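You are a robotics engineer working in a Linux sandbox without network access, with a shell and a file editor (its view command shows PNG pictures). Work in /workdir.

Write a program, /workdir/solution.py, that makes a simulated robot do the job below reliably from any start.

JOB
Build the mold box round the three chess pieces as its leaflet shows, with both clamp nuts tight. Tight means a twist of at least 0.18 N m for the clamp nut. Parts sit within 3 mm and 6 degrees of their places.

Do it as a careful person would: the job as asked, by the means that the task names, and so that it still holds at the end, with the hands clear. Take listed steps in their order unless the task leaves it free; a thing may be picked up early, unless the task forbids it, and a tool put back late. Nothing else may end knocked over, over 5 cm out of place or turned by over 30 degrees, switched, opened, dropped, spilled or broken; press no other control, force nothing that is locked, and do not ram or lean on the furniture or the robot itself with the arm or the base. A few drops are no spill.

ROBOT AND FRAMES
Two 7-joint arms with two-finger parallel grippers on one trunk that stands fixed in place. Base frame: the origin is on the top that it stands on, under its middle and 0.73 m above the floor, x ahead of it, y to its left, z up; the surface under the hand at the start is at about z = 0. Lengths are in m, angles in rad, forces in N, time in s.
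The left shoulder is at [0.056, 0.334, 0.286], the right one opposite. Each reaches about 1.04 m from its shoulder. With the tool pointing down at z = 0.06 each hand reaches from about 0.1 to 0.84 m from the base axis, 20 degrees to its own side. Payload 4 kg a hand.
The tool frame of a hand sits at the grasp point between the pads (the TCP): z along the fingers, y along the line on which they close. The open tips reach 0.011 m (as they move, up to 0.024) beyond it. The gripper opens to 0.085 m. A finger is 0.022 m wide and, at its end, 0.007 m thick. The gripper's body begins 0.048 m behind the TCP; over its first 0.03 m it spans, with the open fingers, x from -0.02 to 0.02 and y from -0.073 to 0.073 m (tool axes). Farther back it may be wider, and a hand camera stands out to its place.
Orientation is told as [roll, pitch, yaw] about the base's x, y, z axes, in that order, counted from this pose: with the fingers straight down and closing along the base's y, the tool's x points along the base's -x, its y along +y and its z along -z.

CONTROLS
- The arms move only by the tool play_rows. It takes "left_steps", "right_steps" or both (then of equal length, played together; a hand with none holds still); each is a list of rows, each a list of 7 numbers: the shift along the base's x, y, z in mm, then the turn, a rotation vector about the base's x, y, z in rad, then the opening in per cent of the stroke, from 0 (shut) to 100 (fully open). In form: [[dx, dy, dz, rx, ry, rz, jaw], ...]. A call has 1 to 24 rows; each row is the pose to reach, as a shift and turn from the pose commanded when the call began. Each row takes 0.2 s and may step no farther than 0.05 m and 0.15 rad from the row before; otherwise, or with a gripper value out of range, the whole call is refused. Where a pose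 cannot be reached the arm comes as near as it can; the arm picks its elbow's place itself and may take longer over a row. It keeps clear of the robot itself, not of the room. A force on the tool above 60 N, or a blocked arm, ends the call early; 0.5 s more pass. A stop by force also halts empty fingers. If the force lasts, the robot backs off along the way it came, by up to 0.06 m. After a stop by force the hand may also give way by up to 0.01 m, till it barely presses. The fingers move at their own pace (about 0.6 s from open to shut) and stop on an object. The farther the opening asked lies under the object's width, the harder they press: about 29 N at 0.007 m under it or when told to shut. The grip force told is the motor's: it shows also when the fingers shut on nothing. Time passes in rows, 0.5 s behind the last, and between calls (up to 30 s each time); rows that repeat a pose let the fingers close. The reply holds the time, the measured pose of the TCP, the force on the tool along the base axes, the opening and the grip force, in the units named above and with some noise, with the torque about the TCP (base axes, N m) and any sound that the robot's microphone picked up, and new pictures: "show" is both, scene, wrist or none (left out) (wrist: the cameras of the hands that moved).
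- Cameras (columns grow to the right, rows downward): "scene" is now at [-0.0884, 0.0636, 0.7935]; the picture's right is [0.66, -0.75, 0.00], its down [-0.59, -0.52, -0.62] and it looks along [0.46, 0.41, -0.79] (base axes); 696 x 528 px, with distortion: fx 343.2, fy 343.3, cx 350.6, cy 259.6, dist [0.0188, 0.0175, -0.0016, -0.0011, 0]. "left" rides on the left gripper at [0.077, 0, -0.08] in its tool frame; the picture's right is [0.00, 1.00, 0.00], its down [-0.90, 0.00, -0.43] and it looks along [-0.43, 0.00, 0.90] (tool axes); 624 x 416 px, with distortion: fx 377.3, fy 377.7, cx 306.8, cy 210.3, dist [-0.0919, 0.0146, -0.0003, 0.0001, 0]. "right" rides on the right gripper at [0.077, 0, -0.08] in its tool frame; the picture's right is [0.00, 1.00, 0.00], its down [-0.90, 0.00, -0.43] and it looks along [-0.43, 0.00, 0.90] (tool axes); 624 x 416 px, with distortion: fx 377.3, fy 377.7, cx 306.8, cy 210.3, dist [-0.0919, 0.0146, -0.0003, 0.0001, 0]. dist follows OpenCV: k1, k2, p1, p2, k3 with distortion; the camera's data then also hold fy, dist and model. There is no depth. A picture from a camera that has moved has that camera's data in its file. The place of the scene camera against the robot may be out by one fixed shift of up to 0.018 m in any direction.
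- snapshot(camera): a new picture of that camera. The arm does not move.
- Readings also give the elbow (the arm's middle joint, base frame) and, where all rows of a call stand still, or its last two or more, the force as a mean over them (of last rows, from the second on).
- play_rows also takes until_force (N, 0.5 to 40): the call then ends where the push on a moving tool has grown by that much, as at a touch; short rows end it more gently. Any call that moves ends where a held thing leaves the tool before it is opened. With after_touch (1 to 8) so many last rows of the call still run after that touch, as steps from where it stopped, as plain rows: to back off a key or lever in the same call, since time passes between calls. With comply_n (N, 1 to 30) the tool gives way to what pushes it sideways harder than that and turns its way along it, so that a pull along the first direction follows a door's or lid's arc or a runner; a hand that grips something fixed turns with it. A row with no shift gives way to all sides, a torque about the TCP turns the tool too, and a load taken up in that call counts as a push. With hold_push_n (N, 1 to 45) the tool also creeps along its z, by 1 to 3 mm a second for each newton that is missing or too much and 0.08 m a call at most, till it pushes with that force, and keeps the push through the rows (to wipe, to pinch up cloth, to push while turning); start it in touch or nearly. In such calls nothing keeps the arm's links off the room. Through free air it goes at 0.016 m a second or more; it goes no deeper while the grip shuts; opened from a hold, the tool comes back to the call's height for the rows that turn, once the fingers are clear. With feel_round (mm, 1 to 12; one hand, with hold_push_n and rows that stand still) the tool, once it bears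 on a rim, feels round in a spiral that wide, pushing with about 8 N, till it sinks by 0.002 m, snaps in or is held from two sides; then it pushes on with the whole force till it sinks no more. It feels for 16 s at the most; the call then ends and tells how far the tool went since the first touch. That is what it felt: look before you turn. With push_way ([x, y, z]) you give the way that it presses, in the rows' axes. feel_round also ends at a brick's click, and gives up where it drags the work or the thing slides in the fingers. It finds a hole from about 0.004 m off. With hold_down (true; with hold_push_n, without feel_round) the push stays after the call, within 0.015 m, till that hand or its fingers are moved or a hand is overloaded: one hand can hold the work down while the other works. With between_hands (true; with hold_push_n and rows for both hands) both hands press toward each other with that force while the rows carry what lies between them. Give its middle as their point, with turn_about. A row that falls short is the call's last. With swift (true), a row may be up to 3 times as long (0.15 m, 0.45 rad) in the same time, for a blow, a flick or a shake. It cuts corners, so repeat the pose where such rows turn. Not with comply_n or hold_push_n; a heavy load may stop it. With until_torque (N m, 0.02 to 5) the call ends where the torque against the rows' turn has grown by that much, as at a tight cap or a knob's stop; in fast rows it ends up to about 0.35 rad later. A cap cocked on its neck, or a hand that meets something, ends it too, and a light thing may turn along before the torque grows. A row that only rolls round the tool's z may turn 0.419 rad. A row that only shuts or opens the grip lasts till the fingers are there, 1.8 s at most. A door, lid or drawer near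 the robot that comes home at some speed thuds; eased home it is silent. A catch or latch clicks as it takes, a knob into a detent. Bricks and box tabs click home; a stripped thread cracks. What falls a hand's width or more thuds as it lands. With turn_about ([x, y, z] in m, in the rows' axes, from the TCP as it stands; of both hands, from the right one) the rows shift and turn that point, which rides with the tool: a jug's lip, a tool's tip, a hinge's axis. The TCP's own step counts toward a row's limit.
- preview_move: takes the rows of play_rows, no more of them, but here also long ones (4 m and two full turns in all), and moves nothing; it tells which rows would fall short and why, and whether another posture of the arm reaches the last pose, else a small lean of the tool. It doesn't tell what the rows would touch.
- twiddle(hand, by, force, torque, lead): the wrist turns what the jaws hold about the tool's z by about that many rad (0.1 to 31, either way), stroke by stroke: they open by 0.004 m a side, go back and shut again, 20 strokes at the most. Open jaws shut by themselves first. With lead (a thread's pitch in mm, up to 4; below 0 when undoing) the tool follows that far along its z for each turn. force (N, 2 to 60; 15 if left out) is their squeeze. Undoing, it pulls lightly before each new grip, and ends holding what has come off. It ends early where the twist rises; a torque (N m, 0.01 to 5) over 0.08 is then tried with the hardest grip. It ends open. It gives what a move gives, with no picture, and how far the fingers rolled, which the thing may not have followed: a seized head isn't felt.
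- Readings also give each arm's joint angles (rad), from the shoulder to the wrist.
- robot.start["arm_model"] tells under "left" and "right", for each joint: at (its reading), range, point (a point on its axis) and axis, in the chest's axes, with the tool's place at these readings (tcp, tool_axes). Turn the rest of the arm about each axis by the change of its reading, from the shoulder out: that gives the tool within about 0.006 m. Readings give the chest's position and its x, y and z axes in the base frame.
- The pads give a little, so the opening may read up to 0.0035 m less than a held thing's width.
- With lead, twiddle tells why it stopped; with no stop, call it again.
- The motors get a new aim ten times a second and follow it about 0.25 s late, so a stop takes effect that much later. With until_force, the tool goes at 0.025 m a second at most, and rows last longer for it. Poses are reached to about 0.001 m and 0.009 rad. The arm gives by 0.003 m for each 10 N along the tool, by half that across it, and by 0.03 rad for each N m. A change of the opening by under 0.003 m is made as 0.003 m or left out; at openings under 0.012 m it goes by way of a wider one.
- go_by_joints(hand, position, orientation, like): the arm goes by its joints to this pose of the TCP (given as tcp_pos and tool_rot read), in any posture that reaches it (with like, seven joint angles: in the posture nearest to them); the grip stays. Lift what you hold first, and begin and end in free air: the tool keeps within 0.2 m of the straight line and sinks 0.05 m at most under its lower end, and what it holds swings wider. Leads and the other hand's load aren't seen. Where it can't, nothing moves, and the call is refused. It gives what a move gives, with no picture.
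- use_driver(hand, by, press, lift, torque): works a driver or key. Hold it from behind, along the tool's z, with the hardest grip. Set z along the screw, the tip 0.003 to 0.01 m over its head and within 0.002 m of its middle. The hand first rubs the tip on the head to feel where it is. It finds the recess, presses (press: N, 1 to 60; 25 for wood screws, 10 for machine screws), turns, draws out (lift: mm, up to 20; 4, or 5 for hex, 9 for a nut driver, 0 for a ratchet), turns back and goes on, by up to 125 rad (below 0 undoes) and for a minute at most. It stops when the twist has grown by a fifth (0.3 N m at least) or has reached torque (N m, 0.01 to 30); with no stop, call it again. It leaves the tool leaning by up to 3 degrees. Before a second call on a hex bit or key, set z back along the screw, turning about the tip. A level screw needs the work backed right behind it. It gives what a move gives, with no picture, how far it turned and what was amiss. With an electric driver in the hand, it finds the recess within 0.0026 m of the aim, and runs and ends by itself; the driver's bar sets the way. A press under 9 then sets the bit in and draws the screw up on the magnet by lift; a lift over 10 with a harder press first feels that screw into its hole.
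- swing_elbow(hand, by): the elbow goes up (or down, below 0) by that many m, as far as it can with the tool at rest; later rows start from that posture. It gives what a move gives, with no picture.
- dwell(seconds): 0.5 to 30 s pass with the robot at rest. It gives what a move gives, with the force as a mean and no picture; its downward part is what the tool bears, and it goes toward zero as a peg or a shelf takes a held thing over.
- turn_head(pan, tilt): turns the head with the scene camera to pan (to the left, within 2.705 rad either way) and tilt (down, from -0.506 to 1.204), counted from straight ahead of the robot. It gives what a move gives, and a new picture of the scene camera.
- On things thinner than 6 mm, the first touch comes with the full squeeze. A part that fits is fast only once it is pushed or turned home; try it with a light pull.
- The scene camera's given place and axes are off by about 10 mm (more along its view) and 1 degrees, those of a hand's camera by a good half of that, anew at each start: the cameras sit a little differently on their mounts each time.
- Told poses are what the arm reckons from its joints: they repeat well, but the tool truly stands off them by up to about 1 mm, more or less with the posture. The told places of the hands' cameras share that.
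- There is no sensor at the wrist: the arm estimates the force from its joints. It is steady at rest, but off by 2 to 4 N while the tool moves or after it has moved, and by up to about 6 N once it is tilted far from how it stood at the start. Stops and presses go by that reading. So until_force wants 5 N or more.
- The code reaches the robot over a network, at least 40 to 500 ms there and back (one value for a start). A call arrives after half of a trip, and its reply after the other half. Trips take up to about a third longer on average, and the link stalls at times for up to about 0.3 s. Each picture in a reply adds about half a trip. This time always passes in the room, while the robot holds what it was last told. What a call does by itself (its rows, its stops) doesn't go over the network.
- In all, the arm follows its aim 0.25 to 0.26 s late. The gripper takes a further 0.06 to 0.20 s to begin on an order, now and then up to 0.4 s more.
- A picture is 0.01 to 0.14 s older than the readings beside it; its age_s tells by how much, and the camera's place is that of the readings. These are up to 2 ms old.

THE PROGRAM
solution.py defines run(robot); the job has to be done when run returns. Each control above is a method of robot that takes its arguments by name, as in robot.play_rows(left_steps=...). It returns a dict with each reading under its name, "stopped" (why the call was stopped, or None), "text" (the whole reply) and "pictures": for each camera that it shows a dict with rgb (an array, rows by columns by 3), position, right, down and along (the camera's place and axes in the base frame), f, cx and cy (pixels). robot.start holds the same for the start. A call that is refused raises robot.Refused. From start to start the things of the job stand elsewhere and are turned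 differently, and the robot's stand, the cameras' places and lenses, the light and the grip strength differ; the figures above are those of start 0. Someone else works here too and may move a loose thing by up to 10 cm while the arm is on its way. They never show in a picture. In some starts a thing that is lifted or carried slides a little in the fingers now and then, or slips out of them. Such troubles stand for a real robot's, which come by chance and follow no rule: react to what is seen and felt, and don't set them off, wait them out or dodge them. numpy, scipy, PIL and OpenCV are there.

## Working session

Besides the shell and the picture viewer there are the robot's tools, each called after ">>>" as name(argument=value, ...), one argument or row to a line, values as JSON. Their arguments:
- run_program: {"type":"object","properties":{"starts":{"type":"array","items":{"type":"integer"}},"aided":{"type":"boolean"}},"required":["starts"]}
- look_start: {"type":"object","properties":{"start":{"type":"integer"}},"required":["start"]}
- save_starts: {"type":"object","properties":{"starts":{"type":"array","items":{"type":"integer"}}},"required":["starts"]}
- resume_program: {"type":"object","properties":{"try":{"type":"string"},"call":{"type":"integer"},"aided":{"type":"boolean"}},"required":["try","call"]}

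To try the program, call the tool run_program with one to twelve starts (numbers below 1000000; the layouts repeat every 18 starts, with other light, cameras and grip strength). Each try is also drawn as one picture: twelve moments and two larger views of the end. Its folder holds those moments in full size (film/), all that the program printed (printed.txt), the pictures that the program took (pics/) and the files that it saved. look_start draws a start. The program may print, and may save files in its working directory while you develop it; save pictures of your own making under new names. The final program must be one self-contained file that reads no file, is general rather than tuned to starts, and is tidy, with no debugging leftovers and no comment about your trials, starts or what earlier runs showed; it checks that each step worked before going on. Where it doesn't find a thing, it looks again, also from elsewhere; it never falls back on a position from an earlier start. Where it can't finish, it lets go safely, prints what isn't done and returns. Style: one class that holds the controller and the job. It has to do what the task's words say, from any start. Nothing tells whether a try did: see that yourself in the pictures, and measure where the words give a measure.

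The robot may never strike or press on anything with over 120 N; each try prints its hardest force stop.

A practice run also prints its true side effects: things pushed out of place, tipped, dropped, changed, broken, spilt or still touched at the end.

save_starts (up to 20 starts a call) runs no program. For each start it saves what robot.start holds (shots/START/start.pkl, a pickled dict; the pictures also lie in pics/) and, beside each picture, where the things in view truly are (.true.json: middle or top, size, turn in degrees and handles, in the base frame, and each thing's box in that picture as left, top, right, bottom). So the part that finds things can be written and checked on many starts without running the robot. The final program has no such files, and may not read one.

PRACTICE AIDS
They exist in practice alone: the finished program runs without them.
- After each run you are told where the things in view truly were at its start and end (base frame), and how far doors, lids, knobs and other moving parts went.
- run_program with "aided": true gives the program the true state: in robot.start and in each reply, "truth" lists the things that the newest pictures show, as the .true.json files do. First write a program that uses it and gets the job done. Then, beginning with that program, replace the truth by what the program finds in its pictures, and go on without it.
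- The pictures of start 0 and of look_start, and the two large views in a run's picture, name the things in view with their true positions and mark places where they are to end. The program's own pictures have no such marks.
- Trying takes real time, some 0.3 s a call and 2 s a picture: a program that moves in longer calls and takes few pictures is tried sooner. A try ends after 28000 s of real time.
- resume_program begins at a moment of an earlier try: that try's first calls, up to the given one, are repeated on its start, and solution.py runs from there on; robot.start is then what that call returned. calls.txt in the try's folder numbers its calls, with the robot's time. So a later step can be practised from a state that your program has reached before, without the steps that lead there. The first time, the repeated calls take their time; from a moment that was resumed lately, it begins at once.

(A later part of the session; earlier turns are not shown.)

```bash
cd /workdir && cat src/00_head.py src/10_geometry.py src/20_models.py
```

```text
"""Builds the mold box round the three chess pieces.

The order is the leaflet's: chess pieces, corner posts, walls, top frame, clamp nuts.
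Parts are found by their colour and measured by fitting their outlines in the pictures
of the hand cameras, which are first calibrated on the mold base. Each part is looked at
before it is taken, again in the hand over its seat, and once more after it is let go.
"""
from functools import cache
from itertools import product
from types import SimpleNamespace

import cv2
import numpy as np
from scipy.optimize import least_squares
from scipy.spatial import Delaunay, KDTree
from scipy.spatial.transform import Rotation


# ----------------------------------------------------------------------------
# Poses (4 x 4 matrices) and meshes
# ----------------------------------------------------------------------------

UP = np.array([0.0, 0.0, 1.0])
TOOL_DOWN = np.diag([-1.0, 1.0, -1.0])


def pose_of(position=(0, 0, 0), rotation=None):
    pose = np.eye(4)
    pose[:3, 3] = position
    if rotation is not None:
        pose[:3, :3] = rotation
    return pose


def turn(vector):
    return cv2.Rodrigues(np.asarray(vector, float))[0]


def turn_vector(rotation):
    return Rotation.from_matrix(rotation).as_rotvec()


def flat_pose(x, y, z=0.0, yaw=0.0):
    return pose_of((x, y, z), turn((0, 0, yaw)))


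def nudge(six):
    """The pose of a shift (three numbers) and a turn (three more)."""
    return pose_of(six[:3], turn(six[3:]))


def shifted(pose, shift):
    return pose_of(pose[:3, 3] + shift, pose[:3, :3])


def inverse(pose):
    return pose_of(-pose[:3, :3].T @ pose[:3, 3], pose[:3, :3].T)


def carry(pose, points):
    return np.asarray(points) @ pose[:3, :3].T + pose[:3, 3]


def turned_over(pose, point, axis, angle=np.pi):
    """A pose turned about an axis through a point, both in its own frame."""
    rotation = turn(angle * np.asarray(axis) / np.linalg.norm(axis))
    return pose @ pose_of(point - rotation @ point, rotation)


def levelled(pose, z=None):
    return flat_pose(*pose[:2, 3], pose[2, 3] if z is None else z, yaw_of(pose))


def yaw_of(pose):
    return np.arctan2(pose[1, 0], pose[0, 0])


def tilt_of(pose):
    return np.arccos(np.clip(pose[2, 2], -1, 1))


def apart(a, b):
    """Level distance between two poses."""
    return np.hypot(*(a[:2, 3] - b[:2, 3]))


def rectangle(half_x, half_y, x=0.0, y=0.0):
    return np.array([[-1, -1], [1, -1], [1, 1], [-1, 1]]) * [half_x, half_y] + [x, y]


def circle(radius, x=0.0, y=0.0, sides=32):
    angle = np.arange(sides) * 2 * np.pi / sides
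    radius = radius * (1 + np.pi ** 2 / (3 * sides ** 2))
    return radius * np.c_[np.cos(angle), np.sin(angle)] + [x, y]


def solid(shell, *holes, colour):
    """A closed mesh in m from rings (z, anticlockwise polygon) in mm, listed bottom up."""
    points, faces, ends = [], [], ([], [])
    for k, rings in enumerate((shell,) + holes):
        n, first = len(rings[0][1]), len(points)
        for z, polygon in rings:
            points += [(x, y, z) for x, y in polygon]
        for low in range(first, len(points) - n, n):
            for i in range(n):
                a, b = low + i, low + (i + 1) % n
                pair = [(a, b, b + n), (a, b + n, a + n)]
                faces += [face[::-1] for face in pair] if k else pair
        ends[0].append(np.arange(first, first + n))
        ends[1].append(np.arange(len(points) - n, len(points)))
    points = np.array(points, float)
    for loops, order in zip(ends, (-1, 1)):
        index = np.concatenate(loops)
        for face in index[Delaunay(points[index, :2]).simplices]:
            middle = tuple(points[face, :2].mean(0))
            inside = sum(cv2.pointPolygonTest(points[loop, :2].astype("f4"), middle, False) > 0
                         for loop in loops)
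            if inside == 1:
                faces.append(tuple(face[::order]))
    return mesh_of(points / 1000, np.array(faces), np.full(len(faces), colour))


def block(half_x, half_y, low, high, x=0.0, y=0.0, *, colour):
    polygon = rectangle(half_x, half_y, x, y)
    return solid([(low, polygon), (high, polygon)], colour=colour)


def turned(profile, x=0.0, y=0.0, sides=32):
    """The rings of a lathe profile of (z, radius)."""
    return [(z, circle(radius, x, y, sides)) for z, radius in profile]


def mesh_of(points, faces, colours):
    owner = {(face[i], face[(i + 1) % 3]): k for k, face in enumerate(faces) for i in range(3)}
    edges = [(a, b, k, owner[b, a]) for (a, b), k in owner.items() if a < b and (b, a) in owner]
    return SimpleNamespace(points=points, faces=faces, colours=colours, edges=np.array(edges))


def joined(*meshes):
    firsts = np.cumsum([(0, 0)] + [(len(mesh.points), len(mesh.faces)) for mesh in meshes], axis=0)
    return SimpleNamespace(points=np.vstack([mesh.points for mesh in meshes]),
                           faces=np.vstack([mesh.faces + first[0] for mesh, first in zip(meshes, firsts)]),
                           edges=np.vstack([mesh.edges + first.repeat(2) for mesh, first in zip(meshes, firsts)]),
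                           colours=np.concatenate([mesh.colours for mesh in meshes]))


def moved(mesh, pose):
    return SimpleNamespace(**{**vars(mesh), "points": carry(pose, mesh.points)})


def surface_points(mesh, spacing=0.003):
    points = []
    for a, b, c in mesh.points[mesh.faces]:
        steps = int(np.linalg.norm([b - a, c - a, c - b], axis=1).max() / spacing) + 1
        u, v = np.array(np.triu_indices(steps + 1))[:, :, None] / steps
        points.append(a + u * (b - a) + (1 - v) * (c - a))
    points = np.vstack(points)
    return points[np.unique(np.round(points / spacing), axis=0, return_index=True)[1]]


# ----------------------------------------------------------------------------
# The kit. Shapes are given in mm, with the origin in the middle of the underside.
# ----------------------------------------------------------------------------

BLUE, WHITE, PURPLE, GREEN, IVORY, YELLOW, ORANGE, WOOD, SHINY, STEEL, BLACK, PAPER = range(12)

SOCKET_FLOOR, POCKET_FLOOR, BASE_TOP, WALL_TOP, FRAME_TOP, THREAD_TOP, STUD_TOP = 8, 11, 16, 78, 86, 92, 97
SOCKET_X, SOCKET_Y, STUD_X = 68, 36, 102
POCKETS = {"rook": (-39, 18.4), "bishop": (2, 15.9), "pawn": (39, 13.4)}
CORNERS = ((-1, -1), (1, -1), (1, 1), (-1, 1))
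RACK_SLOTS = (("short wall", -60), ("long wall", -20), ("short wall", 20), ("long wall", 60))
RACK_FLOOR, RACK_TOP = 4, 16


def base_mesh():
    holes, floors = [], []
    for a, b in CORNERS:
        at = (a * SOCKET_X, b * SOCKET_Y)
        holes.append([(z, rectangle(half, half, *at))
                      for z, half in ((0, 10.25), (BASE_TOP - 2, 10.25), (BASE_TOP, 11.1))])
        floors.append(block(10.25, 10.25, 1, SOCKET_FLOOR, *at, colour=WHITE))
    for x, radius in POCKETS.values():
        holes.append(turned([(0, radius), (BASE_TOP - 2, radius), (BASE_TOP, radius + 0.85)], x))
        floors.append(solid(turned([(1, radius), (POCKET_FLOOR, radius)], x), colour=WHITE))
    studs = [solid(turned([(BASE_TOP, 3.3), (STUD_TOP, 3.3)], x, sides=8), colour=STEEL)
             for x in (-STUD_X, STUD_X)]
    slab = solid([(z, rectangle(118, 54)) for z in (0, BASE_TOP)], *holes, colour=BLUE)
    return joined(slab, *floors, *studs)


def post_mesh():
    """A post with its grooves toward +x and +y."""
    def section(h, g):
        return np.array([(-h, -h), (h, -h), (h, -g), (5, -g), (5, g), (h, g),
                         (h, h), (g, h), (g, 5), (-g, 5), (-g, h), (-h, h)], float)
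    return solid([(0, section(8.7, 4.2)), (2.5, section(10, 3)), (66.5, section(10, 3)),
                  (69, section(8.7, 4.2))], colour=PURPLE)


def wall_mesh(half):
    rings = ((0, half - 3, 1.7), (3, half, 2.5), (59, half, 2.5), (62, half - 3, 1.7))
    return solid([(z, rectangle(x, y)) for z, x, y in rings], colour=ORANGE)


def frame_mesh():
    bevel = ((0, 1.3), (1.5, 0), (6.5, 0), (8, 1.3))
    window = [(z, rectangle(63.8 + more, 31.8 + more)) for z, more in bevel]
    bores = [turned([(z, 3.35 + more) for z, more in bevel], x, sides=12) for x in (-STUD_X, STUD_X)]
    return solid([(z, rectangle(116, 48)) for z in (0, 8)], window, *bores, colour=GREEN)


def leaflet_mesh(foot):
    """A leaflet that leans back from the x axis toward +y, with a foot of this depth."""
    return solid([(0, rectangle(210, foot / 2, 0, foot / 2)), (265, rectangle(210, 1, 0, 134))], colour=PAPER)


def piece_mesh(*profile):
    return solid(turned(profile, sides=20), colour=IVORY)


def pattern_of(face, half, cell, window=(0, 0)):
    """Points in and round a rectangular face, weighed to tell how well a colour fills just that face."""
    grid = np.dstack(np.meshgrid(*(np.arange(step / 2 - h - 3 * cell[0], h + 3 * cell[0], step)
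                                   for h, step in zip(half, cell)))).reshape(-1, 2)
    inside = (np.abs(grid) < half).all(1) & ~(np.abs(grid) < window).all(1)
    points = carry(face, np.c_[grid, np.zeros(len(grid))] / 1000)
    points[:, 2] = np.maximum(points[:, 2].round(4), 0)
    return SimpleNamespace(points=points, cell=cell[0] / 1000,
                           weights=(inside / inside.sum() - ~inside / (~inside).sum()) / 2)


def hold_of(point, width, deep, corner=(), across=(0, 0, 0)):
    """A place where the pads close on a part, `width` apart, along y as turned by `across`.

    The point lies so `deep` behind the middle of the pads' tips, or so far within a `corner` of the pads.
    """
    bites = [(depth, 0) for depth in deep] + [(depth, side * (11 - depth)) for depth in corner for side in (-1, 1)]
    return SimpleNamespace(point=np.array(point) / 1000, width=width / 1000, bites=np.array(bites) / 1000,
                           across=turn(np.radians(across)))


def kind_of(mesh, holds=(), spins=1, turns=1, flip=None, stances=(), room=18, floor=-np.inf,
            pattern=None, hull=None, face=None, spacing=3):
    """A kind of thing and how it is handled.

    spins: ways round its z that the holds repeat; turns: ways round that it fits its seat;
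    flip: a level axis about which it may be turned over; stances: other turns in which it stays put;
    room: extra opening of the fingers; floor: the least height of their tips;
    hull: the room that it may take; face: the rim that is plain to see from above.
    """
    low, high = mesh.points.min(0), mesh.points.max(0)
    middle = (low + high) / 2
    sides = [np.eye(4)] + ([turned_over(np.eye(4), middle, flip)] if flip else [])

    def ways(count):
        return np.array([side @ flat_pose(0, 0, 0, 2 * np.pi * k / count) for side in sides for k in range(count)])

    return SimpleNamespace(
        mesh=mesh, cloud=surface_points(hull or mesh, spacing / 1000), colour=mesh.colours[0], pattern=pattern,
        face=face or mesh, middle=middle, half=(high - low) / 2, box=(middle[None], (high - low)[None] / 2),
        holds=holds, spins=ways(spins), turns=ways(turns), room=room / 1000, floor=floor / 1000,
        stances=[turn(np.radians(stance)) for stance in ((0, 0, 0), *stances)])


def piece_kind(mesh, height, width, **more):
    return kind_of(mesh, [hold_of((0, 0, height), width, [11], [5.5])], ROUND, ROUND, stances=[(0, 100, 0)], **more)


def wall_kind(half, deep, edges):
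    """A wall is held by its faces; one that lies flat is taken by two of its edges."""
    holds = [hold_of((0, 0, 54), 5, [deep])] + [hold_of(point, width, [], [3, 1.4], across)
                                                for point, width, across in edges]
    return kind_of(wall_mesh(half), holds, 2, 2, (0, 1, 0), [(0, 90, 0), (90, 0, 0)])


def ring_mesh(z, outer, inner):
    return solid(*(turned([(z - 0.1, radius), (z + 0.1, radius)], sides=24) for radius in (outer, inner)), colour=SHINY)


ROUND = 24
ROOK_STEM = ((0, 18), (7, 18), (8, 17), (12, 10.8), (36, 9.5), (36.2, 13.5))
NUT_BORE = ((0, 4), (1.5, 3), (12.5, 3), (14, 4))
NUT_BODY, NUT_BOSS = (0, 0, 0.009), ring_mesh(0.1, 7, 3.8)
LEAFLET_FACE = pose_of((0, 0.067, 0.1325), turn((np.arctan2(265, 134), 0, 0)))
KINDS = {
    "base": kind_of(base_mesh(), spacing=4, pattern=pattern_of(flat_pose(0, 0, BASE_TOP / 1000), (118, 54), (6, 6))),
    "rack": kind_of(block(72, 75.5, 0, RACK_TOP, colour=WOOD), spacing=5,
                    pattern=pattern_of(flat_pose(0, 0, RACK_TOP / 1000), (72, 75), (6, 6))),
    "rest": kind_of(block(112, 48, 0, 5, colour=WOOD), spacing=5),
    "leaflet": kind_of(leaflet_mesh(2), hull=leaflet_mesh(193), spacing=12,
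                       pattern=pattern_of(LEAFLET_FACE, (210, 148), (12, 24))),
    "rook": piece_kind(piece_mesh(*ROOK_STEM, (44, 13.5), (47, 12)), 41, 27, face=joined(
        piece_mesh(*ROOK_STEM, (40, 13.5)), solid(turned([(40, 14), (49, 14)]), colour=BLACK))),
    "bishop": piece_kind(piece_mesh((0, 15.5), (7, 15.5), (8, 14.5), (12, 9.6), (33.2, 4.8), (33.4, 8.9),
                                    (35, 8.9), (35.2, 4.5), (40.6, 8.4), (43.6, 8.4), (55, 1.8)), 37, 18),
    "pawn": piece_kind(piece_mesh((0, 13), (7, 13), (8, 12), (12, 8.4), (27.2, 4.4), (27.4, 8.9), (29, 8.9),
                                  (29.2, 4), (31.8, 6.6), (34.7, 7.8), (38.1, 7.8), (41, 6.6), (43.2, 4.2),
                                  (44.4, 1.4)), 31, 18),
    "post": kind_of(post_mesh(), [hold_of((0, 0, 57), 20, [12], [5.5]), hold_of((0, 0, 40), 20, [], [5.5])],
                    4, 1, (1, 1, 0)),
    "long wall": wall_kind(62.5, 9, [((x, 0, 31), 62, (90, 0, 0)) for x in (0, -25, 25)]),
    "short wall": wall_kind(30.5, 6, [((0, 0, z), 61, (0, 0, 90)) for z in (36, 46)]
                            + [((x, 0, 31), 62, (90, 0, 0)) for x in (0, 15)]),
    "frame": kind_of(frame_mesh(), [hold_of((x, 40, 4), 16, [7], [5.5, 3]) for x in (0, -22, 22, -40, 40)],
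                     2, 2, (0, 1, 0), room=16, floor=-5,
                     pattern=pattern_of(flat_pose(0, 0, 0.02), (116, 48), (5, 5), (64, 32))),
    "nut": kind_of(solid(turned([(0, 7), (4, 7), (4.1, 13), (14, 13)], sides=24), turned(NUT_BORE, sides=12),
                         colour=YELLOW), [hold_of(np.multiply(NUT_BODY, 1000), 26, [4.5], [5.5, 3])], ROUND, ROUND,
                   stances=[(0, 90, 0)], room=16, face=ring_mesh(13.9, 12.9, 3.8)),
}
SMALL_PARTS = {PURPLE: ("post",), IVORY: ("rook", "bishop", "pawn", "nut")}
PARTS = {**SMALL_PARTS, ORANGE: ("short wall", "long wall"), GREEN: ("frame",)}


def thing_of(kind, pose, astray=False):
    """A thing in the room. `seen_from` is the distance of the look that placed it; a part astray has fallen over."""
    return SimpleNamespace(kind=kind, pose=pose, astray=astray, seen_from=np.inf, sure=False, doubts=0)


def all_but(things, some):
    return [thing for thing in things if not any(thing is other for other in some)]


def body_of(thing):
    return KINDS[thing.kind].mesh, thing.pose


def face_of(part):
    return KINDS[part.kind].mesh if part.astray else KINDS[part.kind].face


def middle_of(thing):
    return carry(thing.pose, KINDS[thing.kind].middle)


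def height_of(kind, pose):
    """The heights of a kind's lowest and highest points at a pose."""
    heights = carry(pose, kind.mesh.points)[:, 2]
    return heights.min(), heights.max()


def resting(kind, rotation, at):
    """The pose at which a kind, turned so, rests with its middle over a point."""
    pose = pose_of(-rotation @ kind.middle, rotation)
    return shifted(pose, np.asarray(at) - UP * height_of(kind, pose)[0])


def grounded(kind, pose):
    """The pose put down on the table where it nearly touches that."""
    low = height_of(kind, pose)[0]
    return shifted(pose, -UP * low) if low < 0.002 else pose


def place_of(kind, holder, pose, depth=0.0, stop=0.0, astray=False):
    """A place for a part, at a pose on a holder. It meets its guide `depth` above that and slides in to `stop`."""
    return SimpleNamespace(kind=kind, holder=holder, pose=pose, depth=depth, stop=stop, astray=astray, part=None)


def pose_at(place):
    return place.holder.pose @ place.pose


def leaflet_seats(base):
    """The places on the mold base, in the order of the leaflet's steps."""
    def seat(kind, x, y, z, quarter_turns, mouth, stop=None):
        return place_of(kind, base, flat_pose(x / 1000, y / 1000, z / 1000, quarter_turns * np.pi / 2),
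                        (mouth - z) / 1000, ((stop or z) - z) / 1000)

    return ([seat(kind, x, 0, POCKET_FLOOR, 0, BASE_TOP) for kind, (x, _) in POCKETS.items()]
            + [seat("post", a * SOCKET_X, b * SOCKET_Y, SOCKET_FLOOR, k, BASE_TOP) for k, (a, b) in enumerate(CORNERS)]
            + [seat("short wall", x, 0, BASE_TOP, 1, WALL_TOP - 1) for x in (-SOCKET_X, SOCKET_X)]
            + [seat("long wall", 0, y, BASE_TOP, 0, WALL_TOP - 1) for y in (-SOCKET_Y, SOCKET_Y)]
            + [seat("frame", 0, 0, WALL_TOP, 0, STUD_TOP)]
            + [seat("nut", x, 0, FRAME_TOP, 0, STUD_TOP, THREAD_TOP) for x in (-STUD_X, STUD_X)])


def rack_places(rack, name, stance):
    """The slots of the rack that take a wall in this stance."""
    kind = KINDS[name]
    return [place_of(name, rack, resting(kind, stance, (0, y / 1000, RACK_FLOOR / 1000)),
                     (RACK_TOP - RACK_FLOOR) / 1000, astray=stance[2, 2] < 0.9)
            for other, y in RACK_SLOTS if np.abs(stance[0]) @ kind.half < KINDS[other].half[0] + 0.001]
```

```bash
cd /workdir && cat src/30_arm.py
```

```text
# ----------------------------------------------------------------------------
# Gripper and arm
# ----------------------------------------------------------------------------

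HANDS = ("left", "right")
STROKE = 0.085
CAMERA_AT = np.array([0.077, 0.0, -0.08])
CAMERA_LOOKS = np.array([-0.43, 0.0, 0.903])


def tip_reach(opening):
    """How far the finger tips stand beyond the TCP."""
    return np.sqrt(0.0575 ** 2 - (opening / 2 - 0.0057) ** 2) - 0.033


def gripper_boxes(opening):
    """The gripper as boxes (middle, half size) in the tool frame; the fingers come first."""
    inner, tip = opening * 500, tip_reach(opening) * 1000
    finger = [(11, inner, inner + 7.5, tip - 38, tip), (8, inner + 7, inner + 14, tip - 40, tip - 9),
              (14, inner, inner + 32, tip - 58, tip - 38)]
    spans = [(-x, x, side * a, side * b, low, high) for x, a, b, low, high in finger for side in (-1, 1)]
    spans += [(-20, 20, -max(66, inner + 32), max(66, inner + 32), -95, min(tip - 58, -40)),
              (-45, 45, -45, 45, -330, -80), (-62, -38, -18, 18, -112, -68),
              (40, 104, -20, 20, -115, -70), (40, 95, -48, 48, -162, -132)]
    spans = np.array(spans).reshape(-1, 3, 2) / 1000
    return spans.mean(2), np.abs(np.diff(spans)[..., 0]) / 2


def finger_mesh(opening):
    middles, halves = (1000 * array[:6] for array in gripper_boxes(opening))
    return joined(*(block(h[0] + 1, h[1] + 0.5, m[2] - h[2], m[2] + h[2] + 1, m[0], m[1], colour=BLACK)
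                    for m, h in zip(middles, halves)))


def box_gap(pose, boxes, cloud, within=0.04):
    """The least distance, up to `within`, between points and boxes that ride on a pose."""
    middles, halves = boxes
    points = carry(inverse(pose), cloud)
    near = (points > (middles - halves).min(0) - within) & (points < (middles + halves).max(0) + within)
    beyond = np.abs(points[near.all(1)][:, None] - middles) - halves
    gaps = np.linalg.norm(np.maximum(beyond, 0), axis=2) + np.minimum(beyond.max(2), 0)
    return gaps.min(initial=within)


def lowest(pose, boxes):
    middles, halves = boxes
    return (carry(pose, middles)[:, 2] - halves @ np.abs(pose[2, :3])).min()


def tool_rotation(yaw, pitch=0.0, roll=0.0):
    return Rotation.from_euler("xyz", (roll, pitch, yaw)).as_matrix() @ TOOL_DOWN


def tool_angles(pose):
    """Roll, pitch and yaw as the robot tells them."""
    return Rotation.from_matrix(pose[:3, :3] @ TOOL_DOWN).as_euler("xyz")


def arm_of(model, chest):
    points = carry(chest, model["point"])
    axes = np.array(model["axis"]) @ chest[:3, :3].T
    tool = chest @ pose_of(model["tcp"], Rotation.from_matrix(np.array(model["tool_axes"]).T).as_matrix())
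    return SimpleNamespace(at=np.array(model["at"]), limits=np.array(model["range"]), points=points,
                           axes=axes / np.linalg.norm(axes, axis=1)[:, None], tool=tool, shoulder=points[1])


def forward(arm, joints):
    """The tool's pose and its Jacobian."""
    rotation, shift, points, axes = np.eye(3), np.zeros(3), [], []
    for point, axis, angle in zip(arm.points, arm.axes, joints - arm.at):
        points.append(rotation @ point + shift)
        axes.append(rotation @ axis)
        rotation = rotation @ turn(axis * angle)
        shift = points[-1] - rotation @ point
    tool = pose_of(shift, rotation) @ arm.tool
    return tool, np.vstack([np.cross(axes, tool[:3, 3] - np.array(points)).T, np.array(axes).T])


def follow(arm, joints, pose, rounds, mobility=np.ones(7)):
    """The joints that reach a pose by the least motion, or None."""
    for _ in range(rounds):
        tool, jacobian = forward(arm, joints)
        error = np.r_[pose[:3, 3] - tool[:3, 3], cv2.Rodrigues(pose[:3, :3] @ tool[:3, :3].T)[0][:, 0]]
        if np.abs(error).max() < 0.001:
            return joints
        jacobian = jacobian * mobility
        step = jacobian.T @ np.linalg.solve(jacobian @ jacobian.T + 1e-4 * np.eye(6), error)
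        joints = joints + step * min(1, 0.6 / np.abs(step).max())
    return None


def slack(arm, joints):
    """How far the joints are from their ends; a nearly straight elbow counts as an end."""
    if joints is None:
        return -1.0
    return min((joints - arm.limits[:, 0]).min(), (arm.limits[:, 1] - joints).min(), (joints[3] - 0.2) / 2)


def upright_posture(arm, pose):
    """The joints for a pose with the elbow up, or None."""
    wrist = pose[:3, 3] - pose[:3, 2] * np.linalg.norm(arm.points[5] - arm.tool[:3, 3]) - arm.shoulder
    if not 0.235 < np.linalg.norm(wrist) < 0.735:
        return None
    bearing, way = np.arctan2(wrist[1], wrist[0]), np.sign(arm.axes[0, 2])
    seed = [way * bearing, 0.6, 0, 1.6, 0, 0.95, np.pi - way * (bearing - tool_angles(pose)[2])]
    joints = follow(arm, np.array(seed), pose, 25, np.array([1, 1, 0, 1, 1, 1, 1]))
    return None if joints is None else (joints + np.pi) % (2 * np.pi) - np.pi


def route(start, goal, height, extra_turn, pivot=None):
    """Poses up to a height, across (straight, or round a pivot) and down to the goal."""
    first, last = tool_angles(start), tool_angles(goal)
    last[2] = first[2] + (last[2] - first[2] + np.pi) % (2 * np.pi) - np.pi + extra_turn
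    a, b = (np.r_[pose[:2, 3], max(height, pose[2, 3])] for pose in (start, goal))
    path = line(start, pose_of(a, start[:3, :3]))
    count = int(max(np.linalg.norm(b - a) / 0.012, np.abs(last - first).max() / 0.06)) + 1
    for t in np.arange(1, count + 1) / count:
        at = a + t * (b - a)
        if pivot is not None:
            u, v = (complex(*(end[:2] - pivot[:2])) for end in (a, b))
            spot = np.exp(np.log(u) + t * (np.log(v) - np.log(u)))
            at[:2] = pivot[:2] + [spot.real, spot.imag]
        path.append(pose_of(at, tool_rotation(*(first + t * (last - first))[::-1])))
    return path + line(path[-1], goal)[1:]


def between(a, b, t):
    rotation = turn(t * turn_vector(b[:3, :3] @ a[:3, :3].T)) @ a[:3, :3]
    return pose_of(a[:3, 3] + t * (b[:3, 3] - a[:3, 3]), rotation)


def step_between(a, b):
    """The shift and the turn from one pose to another, in base axes."""
    return np.r_[b[:3, 3] - a[:3, 3], turn_vector(b[:3, :3] @ a[:3, :3].T)]


def line(start, goal):
    step = step_between(start, goal)
    count = int(max(np.linalg.norm(step[:3]) / 0.012, np.linalg.norm(step[3:]) / 0.06)) + 1
    return [between(start, goal, t) for t in np.arange(count + 1) / count]


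def paced(path, stride, eased):
    """One pose per row along a path, at most `stride` m and 0.125 rad apart."""
    steps = np.array([step_between(a, b) for a, b in zip(path, path[1:])])
    cost = np.maximum(np.linalg.norm(steps[:, :3], axis=1) / stride, np.linalg.norm(steps[:, 3:], axis=1) / 0.125)
    marks = np.r_[0, np.cumsum(cost + 1e-6)]
    speeds = np.ones(int(np.ceil(marks[-1])))
    if eased:
        speeds = np.r_[0.4, speeds, 0.4]
    places = np.interp(np.cumsum(speeds) / speeds.sum() * marks[-1], marks, np.arange(len(path)))
    lows = np.minimum(places.astype(int), len(path) - 2)
    return [between(path[k], path[k + 1], at - k) for k, at in zip(lows, places)]


def rod(a, b, radius):
    """Points on a rod with round ends."""
    k = np.arange(100) + 0.5
    ring = np.sqrt(1 - (1 - k / 50) ** 2)
    ball = radius * np.c_[ring * np.cos(2.4 * k), ring * np.sin(2.4 * k), 1 - k / 50]
    return (np.linspace(a, b, int(np.linalg.norm(np.subtract(a, b)) / 0.03) + 2)[:, None] + ball).reshape(-1, 3)


def trunk_cloud(arms):
    """Points on the trunk, the mast and the arms' columns."""
    return np.vstack([rod((0, 0, 0), (0, 0, 0.3), 0.055), rod((-0.05, 0, 0.3), (-0.05, 0, 0.8), 0.04)]
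                     + [rod(arm.points[0] * [1, 1, 0], arm.shoulder, 0.077) for arm in arms])


def aimed_tool(target, distance, yaw, slant):
    """The tool's pose when its camera has the target a little above the middle of its picture."""
    sight = np.array([-0.3, 0.0, 0.954])
    rotation = tool_rotation(yaw, 0.305 - slant)
    return pose_of(target - rotation @ (distance * sight + CAMERA_AT), rotation)


@cache
def grasps_of(name):
    """All ways to hold a kind: the tool's poses in its frame, the widths held, how poor each is, and the boxes."""
    kind, found = KINDS[name], {}
    for hold, roll, flip in product(kind.holds, np.radians(np.arange(0, 360, 10)), (0, np.pi)):
        rotation, boxes = hold.across @ tool_rotation(0, roll) @ turn((0, 0, flip)), gripper_boxes(hold.width)
        for depth, side in hold.bites:
            pose = pose_of(hold.point - rotation @ (side, 0, tip_reach(hold.width) - depth), rotation)
            if box_gap(pose, boxes, kind.cloud) > -0.0012 and lowest(pose, boxes) > kind.floor:
                poor = 8 * abs(hold.point[0]) + (0.75 - 80 * depth if side else 0)
                for spun in kind.spins @ pose:
                    found[(spun.round(4) + 0.0).tobytes()] = (spun, hold.width, poor, *boxes)
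    poses, widths, poor, middles, halves = map(np.array, zip(*found.values()))
    return SimpleNamespace(poses=poses, widths=widths, poor=poor, middles=middles, halves=halves)


def leans_of(grasps, pose, floor, most_lean, most_cant):
    """For a part at a pose: how far the tool leans in each grasp, and infinite where it would be too low or too flat.

    The cant is the slope of the line on which the fingers close.
    """
    rows = pose[2] @ grasps.poses
    lows = (grasps.middles @ rows[:, :3, None] - grasps.halves @ np.abs(rows[:, :3, None]))[..., 0] + rows[:, 3:]
    lean, cant = np.arccos(np.clip(-rows[:, 2], -1, 1)), np.abs(rows[:, 1])
    fine = (lean < most_lean) & (cant < most_cant) & (lows[:, :4].min(1) > floor + 0.0004) & (lows[:, 4:].min(1) > 0.006)
    return np.where(fine, lean + 2 * cant, np.inf)
```

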